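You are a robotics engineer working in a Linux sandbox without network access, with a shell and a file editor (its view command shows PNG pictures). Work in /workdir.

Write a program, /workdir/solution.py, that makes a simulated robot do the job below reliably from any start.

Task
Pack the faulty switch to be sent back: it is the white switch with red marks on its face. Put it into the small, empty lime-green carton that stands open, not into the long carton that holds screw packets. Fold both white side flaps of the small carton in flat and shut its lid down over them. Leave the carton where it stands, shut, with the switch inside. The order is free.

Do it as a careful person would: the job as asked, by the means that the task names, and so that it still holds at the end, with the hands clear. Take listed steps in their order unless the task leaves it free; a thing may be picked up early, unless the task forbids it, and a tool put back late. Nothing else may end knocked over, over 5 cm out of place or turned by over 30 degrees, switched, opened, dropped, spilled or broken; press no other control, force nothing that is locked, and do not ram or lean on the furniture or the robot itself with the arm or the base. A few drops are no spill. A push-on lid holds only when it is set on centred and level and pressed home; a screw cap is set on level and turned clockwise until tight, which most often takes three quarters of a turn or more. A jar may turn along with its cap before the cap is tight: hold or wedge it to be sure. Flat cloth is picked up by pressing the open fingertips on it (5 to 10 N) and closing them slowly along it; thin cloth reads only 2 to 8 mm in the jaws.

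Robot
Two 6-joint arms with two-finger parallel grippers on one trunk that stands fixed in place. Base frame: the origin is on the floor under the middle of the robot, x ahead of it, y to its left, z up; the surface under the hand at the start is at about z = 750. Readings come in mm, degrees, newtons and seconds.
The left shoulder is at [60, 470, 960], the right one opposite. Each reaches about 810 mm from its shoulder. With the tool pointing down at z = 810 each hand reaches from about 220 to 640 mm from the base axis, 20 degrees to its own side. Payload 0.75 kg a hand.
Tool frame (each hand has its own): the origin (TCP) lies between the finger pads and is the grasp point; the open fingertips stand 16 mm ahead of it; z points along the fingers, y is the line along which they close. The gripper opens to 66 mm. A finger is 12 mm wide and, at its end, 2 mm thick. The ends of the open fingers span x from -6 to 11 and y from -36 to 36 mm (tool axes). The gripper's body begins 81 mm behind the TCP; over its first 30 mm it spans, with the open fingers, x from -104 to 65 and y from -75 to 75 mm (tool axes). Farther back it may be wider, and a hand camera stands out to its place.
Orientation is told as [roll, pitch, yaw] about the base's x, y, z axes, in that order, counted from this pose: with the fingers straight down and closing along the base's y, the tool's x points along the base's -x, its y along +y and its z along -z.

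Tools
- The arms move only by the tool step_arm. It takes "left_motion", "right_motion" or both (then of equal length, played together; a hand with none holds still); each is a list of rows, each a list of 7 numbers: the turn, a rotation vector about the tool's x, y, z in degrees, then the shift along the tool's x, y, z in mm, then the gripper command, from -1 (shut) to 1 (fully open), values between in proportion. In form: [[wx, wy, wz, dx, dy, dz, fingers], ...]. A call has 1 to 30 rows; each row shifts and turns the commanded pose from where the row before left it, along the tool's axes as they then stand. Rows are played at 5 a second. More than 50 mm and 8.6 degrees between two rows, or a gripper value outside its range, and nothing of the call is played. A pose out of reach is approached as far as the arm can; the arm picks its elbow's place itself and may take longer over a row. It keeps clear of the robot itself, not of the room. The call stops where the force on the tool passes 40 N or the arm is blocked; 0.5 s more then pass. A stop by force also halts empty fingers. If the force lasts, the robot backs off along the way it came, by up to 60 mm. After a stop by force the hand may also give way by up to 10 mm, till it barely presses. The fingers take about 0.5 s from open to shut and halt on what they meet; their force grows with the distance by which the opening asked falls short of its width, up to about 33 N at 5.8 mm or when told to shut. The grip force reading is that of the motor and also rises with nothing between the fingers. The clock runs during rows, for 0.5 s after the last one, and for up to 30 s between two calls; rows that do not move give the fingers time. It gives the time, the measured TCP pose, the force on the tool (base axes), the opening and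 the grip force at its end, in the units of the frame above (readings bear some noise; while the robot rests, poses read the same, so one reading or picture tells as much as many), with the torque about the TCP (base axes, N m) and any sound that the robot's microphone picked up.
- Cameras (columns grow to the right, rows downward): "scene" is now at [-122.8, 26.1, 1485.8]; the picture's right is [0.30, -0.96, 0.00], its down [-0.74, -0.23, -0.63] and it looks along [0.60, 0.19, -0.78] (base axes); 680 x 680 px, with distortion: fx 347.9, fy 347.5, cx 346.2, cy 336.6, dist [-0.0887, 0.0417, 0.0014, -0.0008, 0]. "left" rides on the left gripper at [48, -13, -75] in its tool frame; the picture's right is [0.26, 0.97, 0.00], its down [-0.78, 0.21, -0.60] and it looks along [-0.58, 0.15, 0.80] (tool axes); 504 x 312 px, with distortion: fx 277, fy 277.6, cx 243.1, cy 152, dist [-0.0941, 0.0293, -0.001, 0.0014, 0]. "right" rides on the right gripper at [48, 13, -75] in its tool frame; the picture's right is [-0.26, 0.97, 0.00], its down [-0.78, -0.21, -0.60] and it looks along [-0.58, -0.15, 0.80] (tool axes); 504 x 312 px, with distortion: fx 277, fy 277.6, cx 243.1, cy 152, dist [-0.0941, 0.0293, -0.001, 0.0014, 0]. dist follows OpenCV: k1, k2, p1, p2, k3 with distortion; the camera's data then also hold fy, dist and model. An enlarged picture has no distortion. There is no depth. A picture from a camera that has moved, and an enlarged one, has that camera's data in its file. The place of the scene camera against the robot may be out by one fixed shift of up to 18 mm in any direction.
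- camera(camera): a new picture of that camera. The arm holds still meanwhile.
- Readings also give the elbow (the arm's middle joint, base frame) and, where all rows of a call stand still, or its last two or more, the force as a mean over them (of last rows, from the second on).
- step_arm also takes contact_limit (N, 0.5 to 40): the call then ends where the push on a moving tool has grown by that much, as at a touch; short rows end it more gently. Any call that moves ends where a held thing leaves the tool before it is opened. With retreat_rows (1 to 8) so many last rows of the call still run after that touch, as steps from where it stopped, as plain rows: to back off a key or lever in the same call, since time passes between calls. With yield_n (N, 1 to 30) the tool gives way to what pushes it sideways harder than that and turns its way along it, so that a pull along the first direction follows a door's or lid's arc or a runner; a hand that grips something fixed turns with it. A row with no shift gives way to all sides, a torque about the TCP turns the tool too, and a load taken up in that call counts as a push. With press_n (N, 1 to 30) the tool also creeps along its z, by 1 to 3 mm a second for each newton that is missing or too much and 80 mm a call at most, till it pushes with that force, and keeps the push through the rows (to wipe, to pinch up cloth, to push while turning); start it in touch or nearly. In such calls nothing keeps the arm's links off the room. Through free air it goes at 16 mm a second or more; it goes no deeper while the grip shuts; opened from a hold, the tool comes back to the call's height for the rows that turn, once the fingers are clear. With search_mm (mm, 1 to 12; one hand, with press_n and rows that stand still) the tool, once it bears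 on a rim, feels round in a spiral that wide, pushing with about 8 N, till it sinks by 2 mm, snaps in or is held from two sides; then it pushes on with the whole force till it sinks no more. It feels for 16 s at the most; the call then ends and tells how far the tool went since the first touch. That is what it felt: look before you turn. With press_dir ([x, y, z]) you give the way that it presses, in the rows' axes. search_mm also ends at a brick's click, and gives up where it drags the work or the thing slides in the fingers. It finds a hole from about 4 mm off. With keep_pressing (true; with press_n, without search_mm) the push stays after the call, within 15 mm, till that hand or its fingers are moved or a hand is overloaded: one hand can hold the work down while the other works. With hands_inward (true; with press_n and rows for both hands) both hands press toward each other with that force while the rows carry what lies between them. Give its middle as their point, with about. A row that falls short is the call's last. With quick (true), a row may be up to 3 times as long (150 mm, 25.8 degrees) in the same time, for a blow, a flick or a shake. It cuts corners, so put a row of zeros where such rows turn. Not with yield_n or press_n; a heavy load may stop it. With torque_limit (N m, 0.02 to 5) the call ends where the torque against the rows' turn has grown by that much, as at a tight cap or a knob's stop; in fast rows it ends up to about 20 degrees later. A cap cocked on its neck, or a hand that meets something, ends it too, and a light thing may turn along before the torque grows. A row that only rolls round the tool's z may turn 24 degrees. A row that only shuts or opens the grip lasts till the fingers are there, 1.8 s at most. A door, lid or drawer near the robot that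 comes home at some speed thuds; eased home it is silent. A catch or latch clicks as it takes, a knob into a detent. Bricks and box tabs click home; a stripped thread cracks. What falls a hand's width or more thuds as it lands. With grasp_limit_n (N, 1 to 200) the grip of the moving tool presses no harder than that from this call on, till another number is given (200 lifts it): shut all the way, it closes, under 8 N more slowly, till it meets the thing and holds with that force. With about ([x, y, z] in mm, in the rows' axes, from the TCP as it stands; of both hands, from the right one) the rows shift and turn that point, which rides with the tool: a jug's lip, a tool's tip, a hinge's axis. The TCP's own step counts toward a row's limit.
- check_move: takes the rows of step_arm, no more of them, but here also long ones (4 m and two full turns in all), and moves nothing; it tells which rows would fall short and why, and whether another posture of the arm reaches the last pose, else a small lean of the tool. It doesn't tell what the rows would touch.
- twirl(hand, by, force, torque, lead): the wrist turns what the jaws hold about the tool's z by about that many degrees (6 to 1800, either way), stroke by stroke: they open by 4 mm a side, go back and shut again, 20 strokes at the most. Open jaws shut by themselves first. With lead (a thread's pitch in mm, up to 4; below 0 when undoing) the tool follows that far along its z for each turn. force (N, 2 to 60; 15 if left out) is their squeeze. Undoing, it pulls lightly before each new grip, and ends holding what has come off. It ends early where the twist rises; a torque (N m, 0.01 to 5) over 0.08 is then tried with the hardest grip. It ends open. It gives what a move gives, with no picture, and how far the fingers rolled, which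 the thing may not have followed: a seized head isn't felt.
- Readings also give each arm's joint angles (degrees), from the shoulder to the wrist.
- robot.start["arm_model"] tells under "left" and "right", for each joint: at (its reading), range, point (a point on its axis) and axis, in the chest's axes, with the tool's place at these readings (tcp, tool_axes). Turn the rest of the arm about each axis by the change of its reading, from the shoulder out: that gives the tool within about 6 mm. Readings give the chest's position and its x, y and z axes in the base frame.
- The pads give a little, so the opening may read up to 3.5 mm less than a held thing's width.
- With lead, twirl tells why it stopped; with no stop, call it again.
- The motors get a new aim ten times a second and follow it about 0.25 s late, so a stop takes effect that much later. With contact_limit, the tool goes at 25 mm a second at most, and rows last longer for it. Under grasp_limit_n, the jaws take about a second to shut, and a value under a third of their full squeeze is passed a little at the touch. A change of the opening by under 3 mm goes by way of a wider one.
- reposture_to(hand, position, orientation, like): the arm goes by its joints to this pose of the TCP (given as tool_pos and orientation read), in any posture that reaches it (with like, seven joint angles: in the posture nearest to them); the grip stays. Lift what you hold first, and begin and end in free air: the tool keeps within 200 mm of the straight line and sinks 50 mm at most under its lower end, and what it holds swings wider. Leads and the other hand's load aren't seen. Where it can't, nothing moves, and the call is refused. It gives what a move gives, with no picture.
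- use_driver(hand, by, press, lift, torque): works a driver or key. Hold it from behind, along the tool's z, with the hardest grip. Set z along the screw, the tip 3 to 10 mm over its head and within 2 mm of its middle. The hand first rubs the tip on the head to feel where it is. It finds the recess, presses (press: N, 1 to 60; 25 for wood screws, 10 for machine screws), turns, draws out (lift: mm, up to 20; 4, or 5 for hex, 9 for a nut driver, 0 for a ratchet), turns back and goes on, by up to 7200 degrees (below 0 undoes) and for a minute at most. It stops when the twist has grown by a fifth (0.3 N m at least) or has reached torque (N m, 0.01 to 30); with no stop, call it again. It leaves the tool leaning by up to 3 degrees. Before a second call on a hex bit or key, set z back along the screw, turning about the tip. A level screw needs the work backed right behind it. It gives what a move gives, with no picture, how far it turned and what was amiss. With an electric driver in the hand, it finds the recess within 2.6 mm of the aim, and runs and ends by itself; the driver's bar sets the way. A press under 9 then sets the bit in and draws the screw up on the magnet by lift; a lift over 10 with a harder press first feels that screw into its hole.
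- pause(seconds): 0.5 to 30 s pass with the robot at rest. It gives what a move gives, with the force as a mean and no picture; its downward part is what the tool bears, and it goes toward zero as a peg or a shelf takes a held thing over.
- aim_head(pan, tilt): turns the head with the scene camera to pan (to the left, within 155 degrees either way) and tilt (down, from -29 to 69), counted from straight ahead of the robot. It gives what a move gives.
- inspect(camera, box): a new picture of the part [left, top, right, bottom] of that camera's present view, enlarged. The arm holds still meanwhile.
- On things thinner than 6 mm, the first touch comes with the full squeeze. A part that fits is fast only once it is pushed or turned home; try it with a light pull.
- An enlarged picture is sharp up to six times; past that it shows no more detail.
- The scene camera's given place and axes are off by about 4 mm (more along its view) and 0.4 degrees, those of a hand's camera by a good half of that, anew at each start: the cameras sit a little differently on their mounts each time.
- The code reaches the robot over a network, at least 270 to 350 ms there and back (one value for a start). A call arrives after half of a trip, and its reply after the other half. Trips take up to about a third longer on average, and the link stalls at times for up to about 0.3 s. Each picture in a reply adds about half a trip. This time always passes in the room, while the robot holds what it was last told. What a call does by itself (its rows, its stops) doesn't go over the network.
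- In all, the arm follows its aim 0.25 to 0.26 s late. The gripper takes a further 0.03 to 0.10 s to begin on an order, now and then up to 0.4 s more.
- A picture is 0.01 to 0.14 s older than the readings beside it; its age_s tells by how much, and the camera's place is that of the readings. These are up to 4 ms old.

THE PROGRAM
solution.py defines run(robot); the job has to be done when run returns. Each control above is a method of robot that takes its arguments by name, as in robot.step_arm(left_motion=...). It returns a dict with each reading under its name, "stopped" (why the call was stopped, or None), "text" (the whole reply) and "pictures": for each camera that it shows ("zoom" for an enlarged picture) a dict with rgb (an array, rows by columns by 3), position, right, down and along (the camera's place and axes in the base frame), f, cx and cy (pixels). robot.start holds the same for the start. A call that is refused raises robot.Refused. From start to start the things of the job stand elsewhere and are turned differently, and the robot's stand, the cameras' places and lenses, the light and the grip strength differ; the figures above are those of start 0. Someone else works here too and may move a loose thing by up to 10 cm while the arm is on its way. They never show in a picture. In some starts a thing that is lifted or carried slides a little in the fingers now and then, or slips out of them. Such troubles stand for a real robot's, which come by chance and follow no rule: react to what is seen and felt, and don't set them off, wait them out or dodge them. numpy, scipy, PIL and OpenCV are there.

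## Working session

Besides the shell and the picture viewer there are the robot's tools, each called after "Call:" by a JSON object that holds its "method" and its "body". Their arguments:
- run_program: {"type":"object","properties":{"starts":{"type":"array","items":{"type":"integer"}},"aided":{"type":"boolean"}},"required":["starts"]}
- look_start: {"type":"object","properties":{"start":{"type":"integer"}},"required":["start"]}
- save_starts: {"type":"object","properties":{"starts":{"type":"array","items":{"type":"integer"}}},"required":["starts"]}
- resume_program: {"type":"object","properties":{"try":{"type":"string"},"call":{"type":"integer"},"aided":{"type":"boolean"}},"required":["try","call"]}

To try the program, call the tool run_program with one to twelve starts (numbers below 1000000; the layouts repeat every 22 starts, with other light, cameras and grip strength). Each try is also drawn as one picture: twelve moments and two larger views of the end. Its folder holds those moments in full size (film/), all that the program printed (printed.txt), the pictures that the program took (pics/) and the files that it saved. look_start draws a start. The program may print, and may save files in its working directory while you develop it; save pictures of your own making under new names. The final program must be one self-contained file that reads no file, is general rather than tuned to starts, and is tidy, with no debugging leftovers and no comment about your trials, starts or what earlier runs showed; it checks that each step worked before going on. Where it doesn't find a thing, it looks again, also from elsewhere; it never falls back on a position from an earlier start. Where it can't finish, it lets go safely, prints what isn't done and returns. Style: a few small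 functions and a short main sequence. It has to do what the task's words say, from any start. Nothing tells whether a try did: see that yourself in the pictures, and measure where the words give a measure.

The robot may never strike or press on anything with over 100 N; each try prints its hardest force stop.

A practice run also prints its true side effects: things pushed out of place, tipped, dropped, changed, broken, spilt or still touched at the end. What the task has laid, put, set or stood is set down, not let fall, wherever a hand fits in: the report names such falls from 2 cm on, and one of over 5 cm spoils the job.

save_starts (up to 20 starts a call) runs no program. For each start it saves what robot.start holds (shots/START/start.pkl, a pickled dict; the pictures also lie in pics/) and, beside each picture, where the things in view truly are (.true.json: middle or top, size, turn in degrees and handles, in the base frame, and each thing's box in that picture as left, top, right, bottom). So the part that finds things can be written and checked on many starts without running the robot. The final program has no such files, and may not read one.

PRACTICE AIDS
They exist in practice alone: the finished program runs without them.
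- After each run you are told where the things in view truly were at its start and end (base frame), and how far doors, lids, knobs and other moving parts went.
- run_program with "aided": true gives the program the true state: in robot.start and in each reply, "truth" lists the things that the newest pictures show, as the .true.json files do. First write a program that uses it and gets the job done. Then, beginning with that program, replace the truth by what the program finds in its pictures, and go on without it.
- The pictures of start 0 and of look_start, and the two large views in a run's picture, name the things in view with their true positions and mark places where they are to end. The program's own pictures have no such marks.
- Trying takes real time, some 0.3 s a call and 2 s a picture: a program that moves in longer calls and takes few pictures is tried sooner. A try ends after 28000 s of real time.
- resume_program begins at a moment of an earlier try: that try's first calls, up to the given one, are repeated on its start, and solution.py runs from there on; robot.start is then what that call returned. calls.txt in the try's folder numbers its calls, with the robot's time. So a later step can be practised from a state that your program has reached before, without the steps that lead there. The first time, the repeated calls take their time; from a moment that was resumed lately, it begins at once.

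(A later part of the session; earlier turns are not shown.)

Call:
{"method": "run_program", "body": {"starts": [899184,369381,518014,941185,765296,42905,672436,360169,936791,75867,227250,164333]}}

```text
start 899184: the program ran to its end; ended at 232 s after 129 calls; force stops 0; side effects: none; picture: runs/027_start899184/film.png
truly, at the start (base frame, mm): red-crossed returned switch middle [292.0, -86.0, 758.0], turned 73.0 degrees; small lime carton middle [394.0, 218.0, 784.0], turned 76.0 degrees; small lime carton left flap middle [358.0, 103.0, 839.0], turned to 130.2 degrees (shut 0.0, open 175.0); small lime carton right flap middle [415.0, 337.0, 839.0], turned to 130.0 degrees (shut 0.0, open 175.0); small lime carton lid middle [289.0, 244.0, 869.0], turned to 130.4 degrees (shut 0.0, open 170.0); piano switch rocker middle [292.0, -86.0, 769.0], turned to 0.0 degrees (shut 0.0, open 10.0); blue bottle cap middle [345.0, 399.0, 758.0], turned -90.0 degrees; green card scrap middle [510.0, -16.0, 753.0], its own corners [[481.0, 0.0, 753.0], [516.0, -48.0, 753.0], [539.0, -32.0, 752.0], [504.0, 16.0, 754.0]], 100% lying open; clear wrapper middle [534.0, -125.0, 754.0], its own corners [[563.0, -182.0, 752.0], [580.0, -83.0, 752.0], [510.0, -67.0, 755.0], [485.0, -163.0, 752.0]], 98% lying open; clear wrapper middle [583.0, 361.0, 757.0], its own corners [[528.0, 375.0, 755.0], [583.0, 305.0, 755.0], [638.0, 345.0, 762.0], [585.0, 415.0, 758.0]], 100% lying open; clear wrapper middle [549.0, 264.0, 756.0], its own corners [[491.0, 238.0, 756.0], [597.0, 223.0, 753.0], [607.0, 289.0, 760.0], [502.0, 307.0, 753.0]], 100% lying open; clear wrapper middle [554.0, 167.0, 755.0], its own corners [[495.0, 186.0, 753.0], [565.0, 104.0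, 753.0], [614.0, 150.0, 755.0], [546.0, 228.0, 757.0]], 98% lying open; clear wrapper middle [598.0, 61.0, 755.0], its own corners [[552.0, 36.0, 752.0], [626.0, 18.0, 764.0], [645.0, 82.0, 752.0], [567.0, 105.0, 754.0]], 95% lying open; small brown card middle [635.0, 351.0, 753.0], its own corners [[488.0, 246.0, 753.0], [788.0, 255.0, 752.0], [781.0, 455.0, 752.0], [482.0, 446.0, 752.0]], 100% lying open; torn-open carton middle [612.0, 550.0, 753.0], its own corners [[481.0, 454.0, 754.0], [736.0, 446.0, 757.0], [743.0, 646.0, 752.0], [488.0, 654.0, 754.0]], 100% lying open
truly, at the end (base frame, mm): red-crossed returned switch middle [382.0, 197.0, 761.0], turned -10.0 degrees; small lime carton middle [392.0, 222.0, 784.0], turned 76.0 degrees; small lime carton left flap middle [370.0, 158.0, 813.0], turned to -0.0 degrees (shut 0.0, open 175.0); small lime carton right flap middle [401.0, 287.0, 815.0], turned to -0.0 degrees (shut 0.0, open 175.0); small lime carton lid middle [399.0, 220.0, 816.0], turned to -0.0 degrees (shut 0.0, open 170.0); blue bottle cap middle [345.0, 399.0, 758.0], turned -90.0 degrees; blanking plate middle [454.0, -526.0, 768.0], turned 180.0 degrees; spare phone middle [314.0, -568.0, 755.0], turned -82.0 degrees; blanking plate middle [518.0, -515.0, 782.0], turned -97.0 degrees; blanking plate middle [503.0, -523.0, 766.0], turned 37.0 degrees; blanking plate middle [506.0, -550.0, 765.0], turned -180.0 degrees; green bottle cap middle [491.0, -588.0, 762.0], turned -90.0 degrees; earbud case lid middle [399.0, -668.0, 774.0], turned to -0.0 degrees (shut 0.0, open 100.0); blanking plate middle [542.0, -511.0, 764.0], turned -96.0 degrees; earbud case middle [399.0, -666.0, 760.0], turned -42.0 degrees; fennel sachet middle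 [505.0, -589.0, 754.0], its own corners [[464.0, -554.0, 754.0], [464.0, -624.0, 754.0], [545.0, -624.0, 754.0], [545.0, -554.0, 754.0]], 100% lying open
truly, parts that move: small lime carton left flap turns from 0 (shut) to 175 (open) degrees: 130.2 at the start, -0 to 130.3 on the way, -0 at the end; small lime carton right flap turns from 0 (shut) to 175 (open) degrees: 130 at the start, -0 to 130.2 on the way, -0 at the end; small lime carton lid turns from 0 (shut) to 170 (open) degrees: 130.4 at the start, -0 to 131.1 on the way, -0 at the end; piano switch rocker turns from 0 (shut) to 10 (open) degrees: 0 at the start, 0 to 0 on the way, 0 at the end; red tester power switch turns from -7 (shut) to 7 (open) degrees: -7 at the start, -7 to -7 on the way, -7 at the end; earbud case lid turns from 0 (shut) to 100 (open) degrees: -0 at the start, -0 to -0 on the way, -0 at the end; piano switch rocker turns from 0 (shut) to 10 (open) degrees: 0 at the start, 0 to 0 on the way, 0 at the end; piano switch rocker turns from 0 (shut) to 10 (open) degrees: 0 at the start, 0 to 0 on the way, 0 at the end
Done: the switch is in the carton, with the flaps folded in and the lid shut.

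start 369381: the program ran to its end; ended at 257 s after 132 calls; force stops 0; side effects: none; picture: runs/027_start369381/film.png
truly, at the start (base frame, mm): red-crossed returned switch middle [438.0, -184.0, 758.0], turned -64.0 degrees; small lime carton middle [375.0, 59.0, 782.0], turned -76.0 degrees; small lime carton left flap middle [353.0, 177.0, 838.0], turned to 130.0 degrees (shut 0.0, open 175.0); small lime carton right flap middle [410.0, -56.0, 838.0], turned to 130.0 degrees (shut 0.0, open 175.0); small lime carton lid middle [478.0, 84.0, 870.0], turned to 130.2 degrees (shut 0.0, open 170.0); piano switch rocker middle [438.0, -184.0, 769.0], turned to 0.0 degrees (shut 0.0, open 10.0); green card scrap middle [510.0, -16.0, 753.0], its own corners [[481.0, 0.0, 753.0], [516.0, -48.0, 753.0], [539.0, -32.0, 752.0], [504.0, 16.0, 754.0]], 100% lying open; blue bottle cap middle [345.0, 389.0, 758.0], turned -90.0 degrees; clear wrapper middle [554.0, 167.0, 755.0], its own corners [[495.0, 186.0, 753.0], [565.0, 104.0, 753.0], [614.0, 150.0, 755.0], [546.0, 228.0, 757.0]], 98% lying open; clear wrapper middle [534.0, -125.0, 754.0], its own corners [[563.0, -182.0, 752.0], [580.0, -83.0, 752.0], [510.0, -67.0, 755.0], [485.0, -163.0, 752.0]], 98% lying open; clear wrapper middle [549.0, 264.0, 756.0], its own corners [[491.0, 238.0, 756.0], [597.0, 223.0, 753.0], [607.0, 289.0, 760.0], [502.0, 307.0, 753.0]], 100% lying open; clear wrapper middle [583.0, 361.0, 757.0], its own corners [[528.0, 375.0, 755.0], [583.0, 305.0, 755.0], [638.0, 345.0, 762.0], [585.0, 415.0, 758.0]], 100% lying open; clear wrapper middle [660.0, 258.0, 756.0], its own corners [[646.0, 198.0, 755.0], [718.0, 253.0, 756.0], [672.0, 316.0, 767.0], [603.0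, 268.0, 754.0]], 98% lying open; piano switch rocker middle [659.0, -16.0, 771.0], turned to 0.0 degrees (shut 0.0, open 10.0); clear wrapper middle [672.0, 168.0, 756.0], its own corners [[660.0, 110.0, 766.0], [734.0, 168.0, 759.0], [682.0, 227.0, 753.0], [612.0, 170.0, 752.0]], 100% lying open; small brown card middle [635.0, 351.0, 753.0], its own corners [[488.0, 246.0, 753.0], [788.0, 255.0, 752.0], [781.0, 455.0, 752.0], [482.0, 446.0, 752.0]], 100% lying open
truly, at the end (base frame, mm): small lime carton middle [360.0, 58.0, 782.0], turned -74.0 degrees; small lime carton left flap middle [348.0, 123.0, 813.0], turned to 0.0 degrees (shut 0.0, open 175.0); small lime carton right flap middle [385.0, -4.0, 813.0], turned to 0.0 degrees (shut 0.0, open 175.0); small lime carton lid middle [353.0, 56.0, 815.0], turned to -0.0 degrees (shut 0.0, open 170.0); blue bottle cap middle [345.0, 389.0, 758.0], turned -90.0 degrees; spare phone middle [314.0, -568.0, 755.0], turned -82.0 degrees; blanking plate middle [454.0, -526.0, 768.0], turned 180.0 degrees; blanking plate middle [518.0, -515.0, 782.0], turned -97.0 degrees; blanking plate middle [503.0, -523.0, 766.0], turned 37.0 degrees; blanking plate middle [506.0, -550.0, 765.0], turned -180.0 degrees; earbud case lid middle [399.0, -668.0, 774.0], turned to -0.0 degrees (shut 0.0, open 100.0); green bottle cap middle [491.0, -588.0, 762.0], turned -90.0 degrees; blanking plate middle [542.0, -511.0, 764.0], turned -96.0 degrees; earbud case middle [399.0, -666.0, 760.0], turned -42.0 degrees; fennel sachet middle [505.0, -589.0, 754.0], its own corners [[464.0, -554.0, 754.0], [464.0, -624.0, 754.0], [545.0, -624.0, 754.0], [545.0, -554.0, 754.0]], 100% lying open; blanking plate middle [576.0, -539.0, 774.0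], turned 152.0 degrees
truly, parts that move: small lime carton left flap turns from 0 (shut) to 175 (open) degrees: 130 at the start, -0 to 130.1 on the way, 0 at the end; small lime carton right flap turns from 0 (shut) to 175 (open) degrees: 130 at the start, -0 to 130.2 on the way, 0 at the end; small lime carton lid turns from 0 (shut) to 170 (open) degrees: 130.2 at the start, -0 to 130.8 on the way, -0 at the end; piano switch rocker turns from 0 (shut) to 10 (open) degrees: 0 at the start, 0 to 0 on the way, 0 at the end; piano switch rocker turns from 0 (shut) to 10 (open) degrees: 0 at the start, 0 to 0 on the way, 0 at the end; earbud case lid turns from 0 (shut) to 100 (open) degrees: -0 at the start, -0 to -0 on the way, -0 at the end; piano switch rocker turns from 0 (shut) to 10 (open) degrees: 0 at the start, 0 to 0 on the way, 0 at the end; red tester power switch turns from -7 (shut) to 7 (open) degrees: -7 at the start, -7 to -7 on the way, -7 at the end
Done: the switch is in the carton, with the flaps folded in and the lid shut.

start 518014: the program ran to its end; ended at 251 s after 132 calls; force stops 0; side effects: none; picture: runs/027_start518014/film.png
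truly, at the start (base frame, mm): red-crossed returned switch middle [254.0, -483.0, 758.0], turned -30.0 degrees; small lime carton middle [360.0, -111.0, 782.0], turned -75.0 degrees; small lime carton left flap middle [336.0, 7.0, 838.0], turned to 130.0 degrees (shut 0.0, open 175.0); small lime carton right flap middle [398.0, -225.0, 838.0], turned to 130.0 degrees (shut 0.0, open 175.0); small lime carton lid middle [463.0, -83.0, 870.0], turned to 130.2 degrees (shut 0.0, open 170.0); blue bottle cap middle [345.0, 111.0, 758.0], turned -90.0 degrees; piano switch rocker middle [254.0, -483.0, 769.0], turned to 0.0 degrees (shut 0.0, open 10.0); clear wrapper middle [554.0, 117.0, 755.0], its own corners [[495.0, 136.0, 753.0], [565.0, 54.0, 753.0], [614.0, 100.0, 755.0], [546.0, 178.0, 757.0]], 98% lying open; clear wrapper middle [534.0, -175.0, 754.0], its own corners [[563.0, -232.0, 752.0], [580.0, -133.0, 752.0], [510.0, -117.0, 755.0], [485.0, -213.0, 752.0]], 98% lying open; clear wrapper middle [549.0, 214.0, 756.0], its own corners [[491.0, 188.0, 756.0], [597.0, 173.0, 753.0], [607.0, 239.0, 760.0], [502.0, 257.0, 753.0]], 100% lying open
truly, at the end (base frame, mm): red-crossed returned switch middle [352.0, -113.0, 760.0], turned -166.0 degrees; small lime carton middle [355.0, -114.0, 782.0], turned -77.0 degrees; small lime carton left flap middle [346.0, -48.0, 813.0], turned to -0.0 degrees (shut 0.0, open 175.0); small lime carton right flap middle [377.0, -177.0, 813.0], turned to -0.0 degrees (shut 0.0, open 175.0); small lime carton lid middle [348.0, -116.0, 815.0], turned to -0.0 degrees (shut 0.0, open 170.0); blanking plate middle [454.0, -576.0, 768.0], turned 180.0 degrees; spare phone middle [314.0, -618.0, 755.0], turned -82.0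 degrees; blanking plate middle [518.0, -565.0, 782.0], turned -97.0 degrees; blanking plate middle [503.0, -573.0, 766.0], turned 37.0 degrees; blanking plate middle [506.0, -600.0, 765.0], turned -180.0 degrees; blanking plate middle [542.0, -561.0, 764.0], turned -96.0 degrees; green bottle cap middle [491.0, -638.0, 762.0], turned -90.0 degrees; earbud case lid middle [399.0, -718.0, 774.0], turned to -0.0 degrees (shut 0.0, open 100.0); red tester power switch middle [290.0, 755.0, 807.0], turned to -7.0 degrees (shut -7.0, open 7.0); fennel sachet middle [505.0, -639.0, 754.0], its own corners [[464.0, -604.0, 754.0], [464.0, -674.0, 754.0], [545.0, -674.0, 754.0], [545.0, -604.0, 754.0]], 100% lying open; earbud case middle [399.0, -716.0, 760.0], turned -42.0 degrees
truly, parts that move: small lime carton left flap turns from 0 (shut) to 175 (open) degrees: 130 at the start, -0 to 130.1 on the way, -0 at the end; small lime carton right flap turns from 0 (shut) to 175 (open) degrees: 130 at the start, -0 to 130.2 on the way, -0 at the end; small lime carton lid turns from 0 (shut) to 170 (open) degrees: 130.2 at the start, -0 to 131.1 on the way, -0 at the end; piano switch rocker turns from 0 (shut) to 10 (open) degrees: 0 at the start, 0 to 0 on the way, 0 at the end; earbud case lid turns from 0 (shut) to 100 (open) degrees: -0 at the start, -0 to -0 on the way, -0 at the end; red tester power switch turns from -7 (shut) to 7 (open) degrees: -7 at the start, -7 to -7 on the way, -7 at the end; piano switch rocker turns from 0 (shut) to 10 (open) degrees: 0 at the start, 0 to 0 on the way, 0 at the end; piano switch rocker turns from 0 (shut) to 10 (open) degrees: 0 at the start, 0 to 0 on the way, 0 at the end
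Done: the switch is in the carton, with the flaps folded in and the lid shut.

start 941185: the program ran to its end; ended at 252 s after 132 calls; force stops 0; side effects: none; picture: runs/027_start941185/film.png
truly, at the start (base frame, mm): red-crossed returned switch middle [371.0, -246.0, 758.0], turned -106.0 degrees; small lime carton middle [363.0, 37.0, 782.0], turned 15.0 degrees; small lime carton left flap middle [245.0, 12.0, 838.0], turned to 130.0 degrees (shut 0.0, open 175.0); small lime carton right flap middle [477.0, 75.0, 838.0], turned to 130.0 degrees (shut 0.0, open 175.0); small lime carton lid middle [335.0, 140.0, 870.0], turned to 130.2 degrees (shut 0.0, open 170.0); piano switch rocker middle [371.0, -246.0, 769.0], turned to 0.0 degrees (shut 0.0, open 10.0); clear wrapper middle [584.0, -75.0, 754.0], its own corners [[613.0, -132.0, 752.0], [630.0, -33.0, 752.0], [560.0, -17.0, 755.0], [535.0, -113.0, 752.0]], 98% lying open; green card scrap middle [560.0, 34.0, 753.0], its own corners [[531.0, 50.0, 753.0], [566.0, 2.0, 753.0], [589.0, 18.0, 752.0], [554.0, 66.0, 754.0]], 100% lying open; blue bottle cap middle [395.0, 301.0, 758.0], turned -90.0 degrees; wrapped screw packet middle [666.0, -226.0, 757.0], its own corners [[684.0, -241.0, 757.0], [675.0, -204.0, 756.0], [647.0, -211.0, 757.0], [657.0, -248.0, 757.0]], 100% lying open
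truly, at the end (base frame, mm): red-crossed returned switch middle [367.0, 29.0, 760.0], turned 104.0 degrees; small lime carton middle [363.0, 36.0, 782.0], turned 15.0 degrees; small lime carton left flap middle [297.0, 26.0, 813.0], turned to -0.0 degrees (shut 0.0, open 175.0); small lime carton right flap middle [426.0, 59.0, 813.0], turned to -0.0 degrees (shut 0.0, open 175.0); small lime carton lid middle [365.0, 29.0, 815.0], turned to -0.0 degrees (shut 0.0, open 170.0); spare phone middle [364.0, -518.0, 755.0], turned -82.0 degrees; earbud case lid middle [449.0, -618.0, 774.0], turned to -0.0 degrees (shut 0.0, open 100.0); blanking plate middle [504.0, -476.0, 768.0], turned 180.0 degrees; blue bottle cap middle [395.0, 301.0, 758.0], turned -90.0 degrees; earbud case middle [449.0, -616.0, 760.0], turned -42.0 degrees; blanking plate middle [568.0, -465.0, 782.0], turned -97.0 degrees; green bottle cap middle [541.0, -538.0, 762.0], turned -90.0 degrees; blanking plate middle [553.0, -473.0, 766.0], turned 37.0 degrees; blanking plate middle [556.0, -500.0, 765.0], turned -180.0 degrees; fennel sachet middle [555.0, -539.0, 754.0], its own corners [[514.0, -504.0, 754.0], [514.0, -574.0, 754.0], [595.0, -574.0, 754.0], [595.0, -504.0, 754.0]], 100% lying open; blanking plate middle [592.0, -461.0, 764.0], turned -96.0 degrees
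truly, parts that move: small lime carton left flap turns from 0 (shut) to 175 (open) degrees: 130 at the start, -0 to 130.1 on the way, -0 at the end; small lime carton right flap turns from 0 (shut) to 175 (open) degrees: 130 at the start, -0 to 130.2 on the way, -0 at the end; small lime carton lid turns from 0 (shut) to 170 (open) degrees: 130.2 at the start, -0 to 130.9 on the way, -0 at the end; piano switch rocker turns from 0 (shut) to 10 (open) degrees: 0 at the start, 0 to 0 on the way, 0 at the end; earbud case lid turns from 0 (shut) to 100 (open) degrees: -0 at the start, -0 to -0 on the way, -0 at the end; piano switch rocker turns from 0 (shut) to 10 (open) degrees: 0 at the start, 0 to 0 on the way, 0 at the end; piano switch rocker turns from 0 (shut) to 10 (open) degrees: 0 at the start, 0 to 0 on the way, 0 at the end; piano switch rocker turns from 0 (shut) to 10 (open) degrees: 0 at the start, 0 to 0 on the way, 0 at the end
Done: the switch is in the carton, with the flaps folded in and the lid shut.

start 765296: the program ran to its end; ended at 237 s after 125 calls; force stops 0; side effects: none; picture: runs/027_start765296/film.png
truly, at the start (base frame, mm): red-crossed returned switch middle [357.0, -210.0, 758.0], turned 174.0 degrees; small lime carton middle [389.0, -19.0, 782.0], turned -35.0 degrees; small lime carton left flap middle [295.0, 55.0, 838.0], turned to 130.0 degrees (shut 0.0, open 175.0); small lime carton right flap middle [491.0, -82.0, 838.0], turned to 130.0 degrees (shut 0.0, open 175.0); small lime carton lid middle [450.0, 68.0, 870.0], turned to 130.2 degrees (shut 0.0, open 170.0); blue bottle cap middle [395.0, 238.0, 758.0], turned -90.0 degrees; piano switch rocker middle [357.0, -210.0, 769.0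], turned to 0.0 degrees (shut 0.0, open 10.0); clear wrapper middle [604.0, 167.0, 755.0], its own corners [[545.0, 186.0, 753.0], [615.0, 104.0, 753.0], [664.0, 150.0, 755.0], [596.0, 228.0, 757.0]], 98% lying open; clear wrapper middle [599.0, 264.0, 756.0], its own corners [[541.0, 238.0, 756.0], [647.0, 223.0, 753.0], [657.0, 289.0, 760.0], [552.0, 307.0, 753.0]], 100% lying open; clear wrapper middle [584.0, -125.0, 754.0], its own corners [[613.0, -182.0, 752.0], [630.0, -83.0, 752.0], [560.0, -67.0, 755.0], [535.0, -163.0, 752.0]], 98% lying open; clear wrapper middle [648.0, 61.0, 755.0], its own corners [[602.0, 36.0, 752.0], [676.0, 18.0, 764.0], [695.0, 82.0, 752.0], [617.0, 105.0, 754.0]], 95% lying open
truly, at the end (base frame, mm): red-crossed returned switch middle [387.0, -24.0, 760.0], turned -124.0 degrees; small lime carton middle [391.0, -25.0, 782.0], turned -34.0 degrees; small lime carton left flap middle [340.0, 18.0, 813.0], turned to 0.0 degrees (shut 0.0, open 175.0); small lime carton right flap middle [450.0, -57.0, 813.0], turned to 0.0 degrees (shut 0.0, open 175.0); small lime carton lid middle [387.0, -31.0, 815.0], turned to -0.0 degrees (shut 0.0, open 170.0); spare phone middle [364.0, -568.0, 755.0], turned -82.0 degrees; blanking plate middle [504.0, -526.0, 768.0], turned 180.0 degrees; blanking plate middle [568.0, -515.0, 782.0], turned -97.0 degrees; earbud case lid middle [449.0, -668.0, 774.0], turned to -0.0 degrees (shut 0.0, open 100.0); blanking plate middle [553.0, -523.0, 766.0], turned 37.0 degrees; blanking plate middle [556.0, -550.0, 765.0], turned -180.0 degrees; earbud case middle [449.0, -666.0, 760.0], turned -42.0 degrees; green bottle cap middle [541.0, -588.0, 762.0], turned -90.0 degrees; blue bottle cap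 middle [395.0, 238.0, 758.0], turned -90.0 degrees; blanking plate middle [592.0, -511.0, 764.0], turned -96.0 degrees; fennel sachet middle [555.0, -589.0, 754.0], its own corners [[514.0, -554.0, 754.0], [514.0, -624.0, 754.0], [595.0, -624.0, 754.0], [595.0, -554.0, 754.0]], 100% lying open
truly, parts that move: small lime carton left flap turns from 0 (shut) to 175 (open) degrees: 130 at the start, -0 to 130.1 on the way, 0 at the end; small lime carton right flap turns from 0 (shut) to 175 (open) degrees: 130 at the start, -0 to 130.2 on the way, 0 at the end; small lime carton lid turns from 0 (shut) to 170 (open) degrees: 130.2 at the start, -0 to 130.8 on the way, -0 at the end; piano switch rocker turns from 0 (shut) to 10 (open) degrees: 0 at the start, 0 to 0 on the way, 0 at the end; earbud case lid turns from 0 (shut) to 100 (open) degrees: -0 at the start, -0 to -0 on the way, -0 at the end; piano switch rocker turns from 0 (shut) to 10 (open) degrees: 0 at the start, 0 to 0 on the way, 0 at the end; red tester power switch turns from -7 (shut) to 7 (open) degrees: -7 at the start, -7 to -7 on the way, -7 at the end; piano switch rocker turns from 0 (shut) to 10 (open) degrees: 0 at the start, 0 to 0 on the way, 0 at the end
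Done: the switch is in the carton, with the flaps folded in and the lid shut.

start 42905: the program ran to its end; ended at 240 s after 126 calls; force stops 0; side effects: none; picture: runs/027_start42905/film.png
truly, at the start (base frame, mm): red-crossed returned switch middle [306.0, -291.0, 758.0], turned 66.0 degrees; small lime carton middle [320.0, -58.0, 782.0], turned 107.0 degrees; small lime carton left flap middle [349.0, -175.0, 838.0], turned to 130.0 degrees (shut 0.0, open 175.0); small lime carton right flap middle [278.0, 54.0, 838.0], turned to 130.0 degrees (shut 0.0, open 175.0); small lime carton lid middle [218.0, -90.0, 870.0], turned to 130.2 degrees (shut 0.0, open 170.0); green card scrap middle [460.0, -66.0, 753.0], its own corners [[431.0, -50.0, 753.0], [466.0, -98.0, 753.0], [489.0, -82.0, 752.0], [454.0, -34.0, 754.0]], 100% lying open; piano switch rocker middle [306.0, -291.0, 769.0], turned to 0.0 degrees (shut 0.0, open 10.0); clear wrapper middle [504.0, 117.0, 755.0], its own corners [[445.0, 136.0, 753.0], [515.0, 54.0, 753.0], [564.0, 100.0, 755.0], [496.0, 178.0, 757.0]], 98% lying open; blue bottle cap middle [295.0, 209.0, 758.0], turned -90.0 degrees; clear wrapper middle [548.0, 11.0, 755.0], its own corners [[502.0, -14.0, 752.0], [576.0, -32.0, 764.0], [595.0, 32.0, 752.0], [517.0, 55.0, 754.0]], 95% lying open; clear wrapper middle [484.0, -175.0, 754.0], its own corners [[513.0, -232.0, 752.0], [530.0, -133.0, 752.0], [460.0, -117.0, 755.0], [435.0, -213.0, 752.0]], 98% lying open; clear wrapper middle [499.0, 214.0, 756.0], its own corners [[441.0, 188.0, 756.0], [547.0, 173.0, 753.0], [557.0, 239.0, 760.0], [452.0, 257.0, 753.0]], 100% lying open; piano switch rocker middle [609.0, -66.0, 771.0], turned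 to 0.0 degrees (shut 0.0, open 10.0); wrapped piano switch middle [609.0, -66.0, 761.0], turned -35.0 degrees; clear wrapper middle [622.0, 118.0, 756.0], its own corners [[610.0, 60.0, 766.0], [684.0, 118.0, 759.0], [632.0, 177.0, 753.0], [562.0, 120.0, 752.0]], 100% lying open; clear switch sleeve middle [625.0, -77.0, 761.0], its own corners [[564.0, -61.0, 762.0], [662.0, -129.0, 757.0], [686.0, -95.0, 757.0], [589.0, -26.0, 762.0]], 85% lying open
truly, at the end (base frame, mm): red-crossed returned switch middle [319.0, -55.0, 760.0], turned -164.0 degrees; small lime carton middle [322.0, -57.0, 782.0], turned 107.0 degrees; small lime carton left flap middle [335.0, -122.0, 813.0], turned to 0.0 degrees (shut 0.0, open 175.0); small lime carton right flap middle [295.0, 5.0, 813.0], turned to 0.0 degrees (shut 0.0, open 175.0); small lime carton lid middle [328.0, -54.0, 815.0], turned to -0.0 degrees (shut 0.0, open 170.0); blanking plate middle [404.0, -576.0, 768.0], turned 180.0 degrees; blanking plate middle [468.0, -565.0, 782.0], turned -97.0 degrees; blanking plate middle [453.0, -573.0, 766.0], turned 37.0 degrees; blanking plate middle [456.0, -600.0, 765.0], turned -180.0 degrees; blanking plate middle [492.0, -561.0, 764.0], turned -96.0 degrees; spare phone middle [264.0, -618.0, 755.0], turned -82.0 degrees; green bottle cap middle [441.0, -638.0, 762.0], turned -90.0 degrees; blanking plate middle [526.0, -589.0, 774.0], turned 152.0 degrees; socket insert middle [521.0, -578.0, 760.0], turned 7.0 degrees; fennel sachet middle [455.0, -639.0, 754.0], its own corners [[414.0, -604.0, 754.0], [414.0, -674.0, 754.0], [495.0, -674.0, 754.0], [495.0, -604.0, 754.0]], 100% lying open; torn-open carton middle [562.0, 500.0, 753.0], its own corners [[431.0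, 404.0, 754.0], [686.0, 396.0, 757.0], [693.0, 596.0, 752.0], [438.0, 604.0, 754.0]], 100% lying open
truly, parts that move: small lime carton left flap turns from 0 (shut) to 175 (open) degrees: 130 at the start, -0 to 130.1 on the way, 0 at the end; small lime carton right flap turns from 0 (shut) to 175 (open) degrees: 130 at the start, -0 to 130.2 on the way, 0 at the end; small lime carton lid turns from 0 (shut) to 170 (open) degrees: 130.2 at the start, -0 to 130.8 on the way, -0 at the end; piano switch rocker turns from 0 (shut) to 10 (open) degrees: 0 at the start, 0 to 0 on the way, 0 at the end; piano switch rocker turns from 0 (shut) to 10 (open) degrees: 0 at the start, 0 to 0 on the way, 0 at the end; piano switch rocker turns from 0 (shut) to 10 (open) degrees: 0 at the start, 0 to 0 on the way, 0 at the end; red tester power switch turns from -7 (shut) to 7 (open) degrees: -7 at the start, -7 to -7 on the way, -7 at the end; piano switch rocker turns from 0 (shut) to 10 (open) degrees: 0 at the start, 0 to 0 on the way, 0 at the end
Done: the switch is in the carton, with the flaps folded in and the lid shut.

start 672436: the program ran to its end; ended at 272 s after 136 calls; force stops 0; side effects: none; picture: runs/027_start672436/film.png
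truly, at the start (base frame, mm): red-crossed returned switch middle [420.0, -26.0, 758.0], turned 83.0 degrees; small lime carton middle [284.0, 105.0, 782.0], turned -101.0 degrees; small lime carton left flap middle [313.0, 222.0, 838.0], turned to 130.0 degrees (shut 0.0, open 175.0); small lime carton right flap middle [268.0, -14.0, 838.0], turned to 130.0 degrees (shut 0.0, open 175.0); small lime carton lid middle [389.0, 85.0, 870.0], turned to 130.2 degrees (shut 0.0, open 170.0); piano switch rocker middle [420.0, -26.0, 769.0], turned to 0.0 degrees (shut 0.0, open 10.0); green card scrap middle [510.0, -16.0, 753.0], its own corners [[481.0, 0.0, 753.0], [516.0, -49.0, 753.0], [539.0, -32.0, 752.0], [504.0, 16.0, 754.0]], 100% lying open; blue bottle cap middle [345.0, 411.0, 758.0], turned -90.0 degrees; clear wrapper middle [534.0, -125.0, 754.0], its own corners [[563.0, -182.0, 752.0], [580.0, -83.0, 752.0], [510.0, -67.0, 755.0], [485.0, -164.0, 752.0]], 98% lying open; clear wrapper middle [549.0, 264.0, 756.0], its own corners [[491.0, 238.0, 756.0], [597.0, 223.0, 753.0], [607.0, 289.0, 760.0], [502.0, 307.0, 753.0]], 100% lying open; clear wrapper middle [598.0, 61.0, 755.0], its own corners [[552.0, 36.0, 752.0], [626.0, 18.0, 764.0], [645.0, 82.0, 752.0], [567.0, 105.0, 754.0]], 95% lying open; clear wrapper middle [554.0, 166.0, 755.0], its own corners [[495.0, 186.0, 753.0], [565.0, 104.0, 753.0], [614.0, 150.0, 755.0], [546.0, 227.0, 757.0]], 98% lying open; piano switch rocker middle [659.0, -16.0, 771.0], turned to 0.0 degrees (shut 0.0, open 10.0); wrapped piano switch middle [659.0, -16.0, 761.0], turned -35.0 degrees; clear wrapper middle [583.0, 360.0, 757.0], its own corners [[529.0, 375.0, 755.0], [583.0, 305.0, 755.0], [638.0, 345.0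, 762.0], [585.0, 415.0, 758.0]], 100% lying open; clear switch sleeve middle [675.0, -27.0, 761.0], its own corners [[614.0, -11.0, 762.0], [712.0, -79.0, 757.0], [736.0, -45.0, 757.0], [639.0, 24.0, 762.0]], 85% lying open
truly, at the end (base frame, mm): small lime carton middle [283.0, 103.0, 782.0], turned -100.0 degrees; small lime carton left flap middle [302.0, 167.0, 813.0], turned to 0.1 degrees (shut 0.0, open 175.0); small lime carton right flap middle [278.0, 36.0, 813.0], turned to 0.1 degrees (shut 0.0, open 175.0); small lime carton lid middle [276.0, 104.0, 815.0], turned to -0.0 degrees (shut 0.0, open 170.0); blue bottle cap middle [345.0, 411.0, 758.0], turned -90.0 degrees; blanking plate middle [454.0, -526.0, 768.0], turned 180.0 degrees; spare phone middle [314.0, -568.0, 755.0], turned -82.0 degrees; blanking plate middle [518.0, -515.0, 782.0], turned -97.0 degrees; blanking plate middle [503.0, -523.0, 766.0], turned 37.0 degrees; blanking plate middle [505.0, -550.0, 765.0], turned -180.0 degrees; earbud case lid middle [399.0, -668.0, 774.0], turned to -0.0 degrees (shut 0.0, open 100.0); green bottle cap middle [491.0, -588.0, 762.0], turned -90.0 degrees; blanking plate middle [542.0, -511.0, 764.0], turned -97.0 degrees; earbud case middle [399.0, -667.0, 760.0], turned -42.0 degrees; fennel sachet middle [504.0, -589.0, 754.0], its own corners [[464.0, -554.0, 754.0], [464.0, -624.0, 754.0], [545.0, -624.0, 754.0], [545.0, -554.0, 754.0]], 100% lying open; blanking plate middle [576.0, -539.0, 774.0], turned 152.0 degrees
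truly, parts that move: small lime carton left flap turns from 0 (shut) to 175 (open) degrees: 130 at the start, -0 to 130.1 on the way, 0.1 at the end; small lime carton right flap turns from 0 (shut) to 175 (open) degrees: 130 at the start, -0 to 130.2 on the way, 0.1 at the end; small lime carton lid turns from 0 (shut) to 170 (open) degrees: 130.2 at the start, -0 to 130.7 on the way, -0 at the end; piano switch rocker turns from 0 (shut) to 10 (open) degrees: 0 at the start, 0 to 0 on the way, 0 at the end; piano switch rocker turns from 0 (shut) to 10 (open) degrees: 0 at the start, 0 to 0 on the way, 0 at the end; earbud case lid turns from 0 (shut) to 100 (open) degrees: -0 at the start, -0 to -0 on the way, -0 at the end; piano switch rocker turns from 0 (shut) to 10 (open) degrees: 0 at the start, 0 to 0 on the way, 0 at the end; red tester power switch turns from -7 (shut) to 7 (open) degrees: -7 at the start, -7 to -7 on the way, -7 at the end
Done: the switch is in the carton, with the flaps folded in and the lid shut.

start 360169: the program ran to its end; ended at 334 s after 160 calls; force stops 0; side effects: none; picture: runs/027_start360169/film.png
truly, at the start (base frame, mm): red-crossed returned switch middle [401.0, -210.0, 758.0], turned -37.0 degrees; small lime carton middle [331.0, -34.0, 782.0], turned 32.0 degrees; small lime carton left flap middle [225.0, -91.0, 838.0], turned to 130.0 degrees (shut 0.0, open 175.0); small lime carton right flap middle [429.0, 35.0, 838.0], turned to 130.0 degrees (shut 0.0, open 175.0); small lime carton lid middle [275.0, 57.0, 870.0], turned to 130.2 degrees (shut 0.0, open 170.0); blue bottle cap middle [345.0, 177.0, 758.0], turned -90.0 degrees; piano switch rocker middle [401.0, -210.0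, 769.0], turned to 0.0 degrees (shut 0.0, open 10.0); clear wrapper middle [534.0, -75.0, 754.0], its own corners [[563.0, -132.0, 752.0], [580.0, -33.0, 752.0], [510.0, -17.0, 755.0], [485.0, -113.0, 752.0]], 98% lying open; clear wrapper middle [554.0, 217.0, 755.0], its own corners [[495.0, 236.0, 753.0], [565.0, 154.0, 753.0], [614.0, 200.0, 755.0], [546.0, 278.0, 757.0]], 98% lying open; clear wrapper middle [598.0, 111.0, 755.0], its own corners [[552.0, 86.0, 752.0], [626.0, 68.0, 764.0], [645.0, 132.0, 752.0], [567.0, 155.0, 754.0]], 95% lying open; wrapped screw packet middle [616.0, -226.0, 757.0], its own corners [[634.0, -241.0, 757.0], [625.0, -204.0, 756.0], [597.0, -211.0, 757.0], [607.0, -248.0, 757.0]], 100% lying open
truly, at the end (base frame, mm): red-crossed returned switch middle [339.0, -45.0, 760.0], turned -54.0 degrees; small lime carton middle [334.0, -42.0, 782.0], turned 33.0 degrees; small lime carton left flap middle [274.0, -72.0, 813.0], turned to 0.0 degrees (shut 0.0, open 175.0); small lime carton right flap middle [386.0, 0.0, 813.0], turned to 0.0 degrees (shut 0.0, open 175.0); small lime carton lid middle [337.0, -48.0, 815.0], turned to -0.0 degrees (shut 0.0, open 170.0); blanking plate middle [454.0, -476.0, 768.0], turned 180.0 degrees; spare phone middle [314.0, -518.0, 755.0], turned -82.0 degrees; earbud case lid middle [399.0, -618.0, 774.0], turned to -0.0 degrees (shut 0.0, open 100.0); blanking plate middle [518.0, -465.0, 782.0], turned -97.0 degrees; blanking plate middle [503.0, -473.0, 766.0], turned 37.0 degrees; blanking plate middle [506.0, -500.0, 765.0], turned -180.0 degrees; green bottle cap middle [491.0, -538.0, 762.0], turned -90.0 degrees; earbud case middle [399.0, -616.0, 760.0], turned -42.0 degrees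; fennel sachet middle [505.0, -539.0, 754.0], its own corners [[464.0, -504.0, 754.0], [464.0, -574.0, 754.0], [545.0, -574.0, 754.0], [545.0, -504.0, 754.0]], 100% lying open; blanking plate middle [542.0, -461.0, 764.0], turned -96.0 degrees; blanking plate middle [576.0, -489.0, 774.0], turned 152.0 degrees
truly, parts that move: small lime carton left flap turns from 0 (shut) to 175 (open) degrees: 130 at the start, -0 to 130.1 on the way, 0 at the end; small lime carton right flap turns from 0 (shut) to 175 (open) degrees: 130 at the start, -0 to 130.2 on the way, 0 at the end; small lime carton lid turns from 0 (shut) to 170 (open) degrees: 130.2 at the start, -0 to 130.8 on the way, -0 at the end; piano switch rocker turns from 0 (shut) to 10 (open) degrees: 0 at the start, 0 to 0 on the way, 0 at the end; earbud case lid turns from 0 (shut) to 100 (open) degrees: -0 at the start, -0 to -0 on the way, -0 at the end; piano switch rocker turns from 0 (shut) to 10 (open) degrees: 0 at the start, 0 to 0 on the way, 0 at the end; piano switch rocker turns from 0 (shut) to 10 (open) degrees: 0 at the start, 0 to 0 on the way, 0 at the end; piano switch rocker turns from 0 (shut) to 10 (open) degrees: -0 at the start, -0 to -0 on the way, -0 at the end
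Setback: the switch is no longer where it was
Setback: the switch is no longer where it was
Done: the switch is in the carton, with the flaps folded in and the lid shut.

start 936791: the program ran to its end; ended at 263 s after 129 calls; force stops 0; side effects: none; picture: runs/027_start936791/film.png
truly, at the start (base frame, mm): red-crossed returned switch middle [383.0, 56.0, 758.0], turned 83.0 degrees; small lime carton middle [411.0, 244.0, 782.0], turned -165.0 degrees; small lime carton left flap middle [529.0, 268.0, 838.0], turned to 130.0 degrees (shut 0.0, open 175.0); small lime carton right flap middle [297.0, 206.0, 838.0], turned to 130.3 degrees (shut 0.0, open 175.0); small lime carton lid middle [438.0, 141.0, 870.0], turned to 130.1 degrees (shut 0.0, open 170.0); piano switch rocker middle [383.0, 56.0, 769.0], turned to 0.0 degrees (shut 0.0, open 10.0); green card scrap middle [560.0, -16.0, 753.0], its own corners [[531.0, 0.0, 753.0], [566.0, -49.0, 753.0], [589.0, -32.0, 752.0], [554.0, 16.0, 754.0]], 100% lying open; blue bottle cap middle [395.0, 454.0, 758.0], turned -90.0 degrees; clear wrapper middle [584.0, -125.0, 754.0], its own corners [[613.0, -182.0, 752.0], [630.0, -83.0, 752.0], [560.0, -67.0, 755.0], [535.0, -164.0, 752.0]], 98% lying open; clear wrapper middle [604.0, 166.0, 755.0], its own corners [[545.0, 186.0, 753.0], [615.0, 104.0, 753.0], [664.0, 150.0, 755.0], [596.0, 227.0, 757.0]], 98% lying open
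truly, at the end (base frame, mm): red-crossed returned switch middle [407.0, 253.0, 760.0], turned -80.0 degrees; small lime carton middle [410.0, 245.0, 782.0], turned -165.0 degrees; small lime carton left flap middle [476.0, 255.0, 813.0], turned to 0.0 degrees (shut 0.0, open 175.0); small lime carton right flap middle [347.0, 221.0, 813.0], turned to 0.0 degrees (shut 0.0, open 175.0); small lime carton lid middle [408.0, 251.0, 815.0], turned to -0.0 degrees (shut 0.0, open 170.0); blue bottle cap middle [395.0, 454.0, 758.0], turned -90.0 degrees; spare phone middle [364.0, -568.0, 755.0], turned -82.0 degrees; blanking plate middle [504.0, -526.0, 768.0], turned 180.0 degrees; blanking plate middle [568.0, -515.0, 782.0], turned -97.0 degrees; earbud case lid middle [449.0, -668.0, 774.0], turned to -0.0 degrees (shut 0.0, open 100.0); blanking plate middle [553.0, -523.0, 766.0], turned 37.0 degrees; piano switch rocker middle [407.0, 253.0, 771.0], turned to 0.0 degrees (shut 0.0, open 10.0); blanking plate middle [555.0, -550.0, 765.0], turned -180.0 degrees; earbud case middle [449.0, -667.0, 760.0], turned -42.0 degrees; green bottle cap middle [541.0, -588.0, 762.0], turned -90.0 degrees; blanking plate middle [592.0, -511.0, 764.0], turned -97.0 degrees
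truly, parts that move: small lime carton left flap turns from 0 (shut) to 175 (open) degrees: 130 at the start, -0 to 130.1 on the way, 0 at the end; small lime carton right flap turns from 0 (shut) to 175 (open) degrees: 130.3 at the start, -0 to 130.5 on the way, 0 at the end; small lime carton lid turns from 0 (shut) to 170 (open) degrees: 130.1 at the start, -0 to 130.9 on the way, -0 at the end; piano switch rocker turns from 0 (shut) to 10 (open) degrees: 0 at the start, 0 to 0 on the way, 0 at the end; red tester power switch turns from -7 (shut) to 7 (open) degrees: -7 at the start, -7 to -7 on the way, -7 at the end; earbud case lid turns from 0 (shut) to 100 (open) degrees: -0 at the start, -0 to -0 on the way, -0 at the end; piano switch rocker turns from 0 (shut) to 10 (open) degrees: 0 at the start, 0 to 0 on the way, 0 at the end; piano switch rocker turns from 0 (shut) to 10 (open) degrees: 0 at the start, 0 to 0 on the way, 0 at the end
Done: the switch is in the carton, with the flaps folded in and the lid shut.

start 75867: the program ran to its end; ended at 237 s after 126 calls; force stops 0; side effects: none; picture: runs/027_start75867/film.png
truly, at the start (base frame, mm): red-crossed returned switch middle [359.0, -444.0, 758.0], turned -168.0 degrees; small lime carton middle [308.0, -158.0, 782.0], turned -88.0 degrees; small lime carton left flap middle [311.0, -38.0, 838.0], turned to 130.0 degrees (shut 0.0, open 175.0); small lime carton right flap middle [318.0, -278.0, 838.0], turned to 130.0 degrees (shut 0.0, open 175.0); small lime carton lid middle [414.0, -155.0, 870.0], turned to 130.2 degrees (shut 0.0, open 170.0); piano switch rocker middle [359.0, -444.0, 769.0], turned to 0.0 degrees (shut 0.0, open 10.0); blanking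 plate middle [454.0, -526.0, 768.0], turned 180.0 degrees; spare phone middle [314.0, -568.0, 755.0], turned -82.0 degrees; blanking plate middle [518.0, -515.0, 782.0], turned -97.0 degrees; clear wrapper middle [583.0, 361.0, 757.0], its own corners [[528.0, 375.0, 755.0], [583.0, 305.0, 755.0], [638.0, 345.0, 762.0], [585.0, 415.0, 758.0]], 100% lying open; blanking plate middle [503.0, -523.0, 766.0], turned 37.0 degrees; torn-open carton middle [612.0, 550.0, 753.0], its own corners [[481.0, 454.0, 754.0], [736.0, 446.0, 757.0], [743.0, 646.0, 752.0], [488.0, 654.0, 754.0]], 100% lying open; blanking plate middle [506.0, -550.0, 765.0], turned -180.0 degrees; torn-open carton middle [620.0, 580.0, 756.0], its own corners [[492.0, 679.0, 760.0], [554.0, 433.0, 763.0], [748.0, 481.0, 765.0], [686.0, 727.0, 759.0]], 100% lying open; blanking plate middle [542.0, -511.0, 764.0], turned -96.0 degrees; clear wrapper middle [549.0, 264.0, 756.0], its own corners [[491.0, 238.0, 756.0], [597.0, 223.0, 753.0], [607.0, 289.0, 760.0], [502.0, 307.0, 753.0]], 100% lying open
truly, at the end (base frame, mm): small lime carton middle [307.0, -159.0, 782.0], turned -88.0 degrees; small lime carton left flap middle [313.0, -92.0, 813.0], turned to 0.0 degrees (shut 0.0, open 175.0); small lime carton right flap middle [316.0, -225.0, 813.0], turned to 0.0 degrees (shut 0.0, open 175.0); small lime carton lid middle [300.0, -159.0, 815.0], turned to -0.0 degrees (shut 0.0, open 170.0); blanking plate middle [454.0, -526.0, 768.0], turned 180.0 degrees; spare phone middle [314.0, -568.0, 755.0], turned -82.0 degrees; blanking plate middle [518.0, -515.0, 782.0], turned -97.0 degrees; blanking plate middle [503.0, -523.0, 766.0], turned 37.0 degrees; blanking plate middle [506.0,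 -550.0, 765.0], turned -180.0 degrees; earbud case lid middle [399.0, -668.0, 774.0], turned to -0.0 degrees (shut 0.0, open 100.0); green bottle cap middle [491.0, -588.0, 762.0], turned -90.0 degrees; earbud case middle [399.0, -666.0, 760.0], turned -42.0 degrees; blanking plate middle [542.0, -511.0, 764.0], turned -96.0 degrees; fennel sachet middle [505.0, -589.0, 754.0], its own corners [[464.0, -554.0, 754.0], [464.0, -624.0, 754.0], [545.0, -624.0, 754.0], [545.0, -554.0, 754.0]], 100% lying open; blanking plate middle [576.0, -539.0, 774.0], turned 152.0 degrees; socket insert middle [571.0, -528.0, 760.0], turned 7.0 degrees
truly, parts that move: small lime carton left flap turns from 0 (shut) to 175 (open) degrees: 130 at the start, -0 to 130.1 on the way, 0 at the end; small lime carton right flap turns from 0 (shut) to 175 (open) degrees: 130 at the start, -0 to 130.2 on the way, 0 at the end; small lime carton lid turns from 0 (shut) to 170 (open) degrees: 130.2 at the start, 0 to 130.8 on the way, -0 at the end; piano switch rocker turns from 0 (shut) to 10 (open) degrees: 0 at the start, 0 to 0 on the way, 0 at the end; earbud case lid turns from 0 (shut) to 100 (open) degrees: -0 at the start, -0 to -0 on the way, -0 at the end; piano switch rocker turns from 0 (shut) to 10 (open) degrees: -0 at the start, -0 to -0 on the way, -0 at the end; piano switch rocker turns from 0 (shut) to 10 (open) degrees: 0 at the start, 0 to 0 on the way, 0 at the end; piano switch rocker turns from 0 (shut) to 10 (open) degrees: 0 at the start, 0 to 0 on the way, 0 at the end
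Done: the switch is in the carton, with the flaps folded in and the lid shut.

start 227250: the program ran to its end; ended at 247 s after 132 calls; force stops 0; side effects: none; picture: runs/027_start227250/film.png
truly, at the start (base frame, mm): red-crossed returned switch middle [372.0, -448.0, 758.0], turned 172.0 degrees; small lime carton middle [370.0, -39.0, 782.0], turned 12.0 degrees; small lime carton left flap middle [251.0, -58.0, 838.0], turned to 130.0 degrees (shut 0.0, open 175.0); small lime carton right flap middle [486.0, -7.0, 838.0], turned to 130.0 degrees (shut 0.0, open 175.0); small lime carton lid middle [347.0, 65.0, 870.0], turned to 130.2 degrees (shut 0.0, open 170.0); piano switch rocker middle [372.0, -448.0, 769.0], turned to 0.0 degrees (shut 0.0, open 10.0); clear wrapper middle [584.0, -125.0, 754.0], its own corners [[613.0, -182.0, 752.0], [630.0, -83.0, 752.0], [560.0, -67.0, 755.0], [535.0, -163.0, 752.0]], 98% lying open; blue bottle cap middle [395.0, 191.0, 758.0], turned -90.0 degrees; wrapped screw packet middle [666.0, -276.0, 757.0], its own corners [[684.0, -291.0, 757.0], [675.0, -254.0, 756.0], [647.0, -261.0, 757.0], [657.0, -298.0, 757.0]], 100% lying open; clear switch sleeve middle [674.0, -308.0, 761.0], its own corners [[710.0, -359.0, 762.0], [678.0, -244.0, 759.0], [639.0, -254.0, 759.0], [669.0, -370.0, 762.0]], 83% lying open; piano switch rocker middle [679.0, -327.0, 771.0], turned to 0.0 degrees (shut 0.0, open 10.0); wrapped screw packet middle [699.0, -195.0, 757.0], its own corners [[693.0, -172.0, 756.0], [678.0, -208.0, 756.0], [705.0, -219.0, 757.0], [718.0, -183.0, 757.0]], 100% lying open; wrapped piano switch middle [679.0, -327.0, 761.0], turned 105.0 degrees; clear switch sleeve middle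 [710.0, -164.0, 761.0], its own corners [[710.0, -102.0, 762.0], [670.0, -215.0, 759.0], [708.0, -229.0, 759.0], [750.0, -116.0, 762.0]], 84% lying open; piano switch rocker middle [717.0, -146.0, 771.0], turned to 0.0 degrees (shut 0.0, open 10.0); blanking plate middle [504.0, -526.0, 768.0], turned 180.0 degrees
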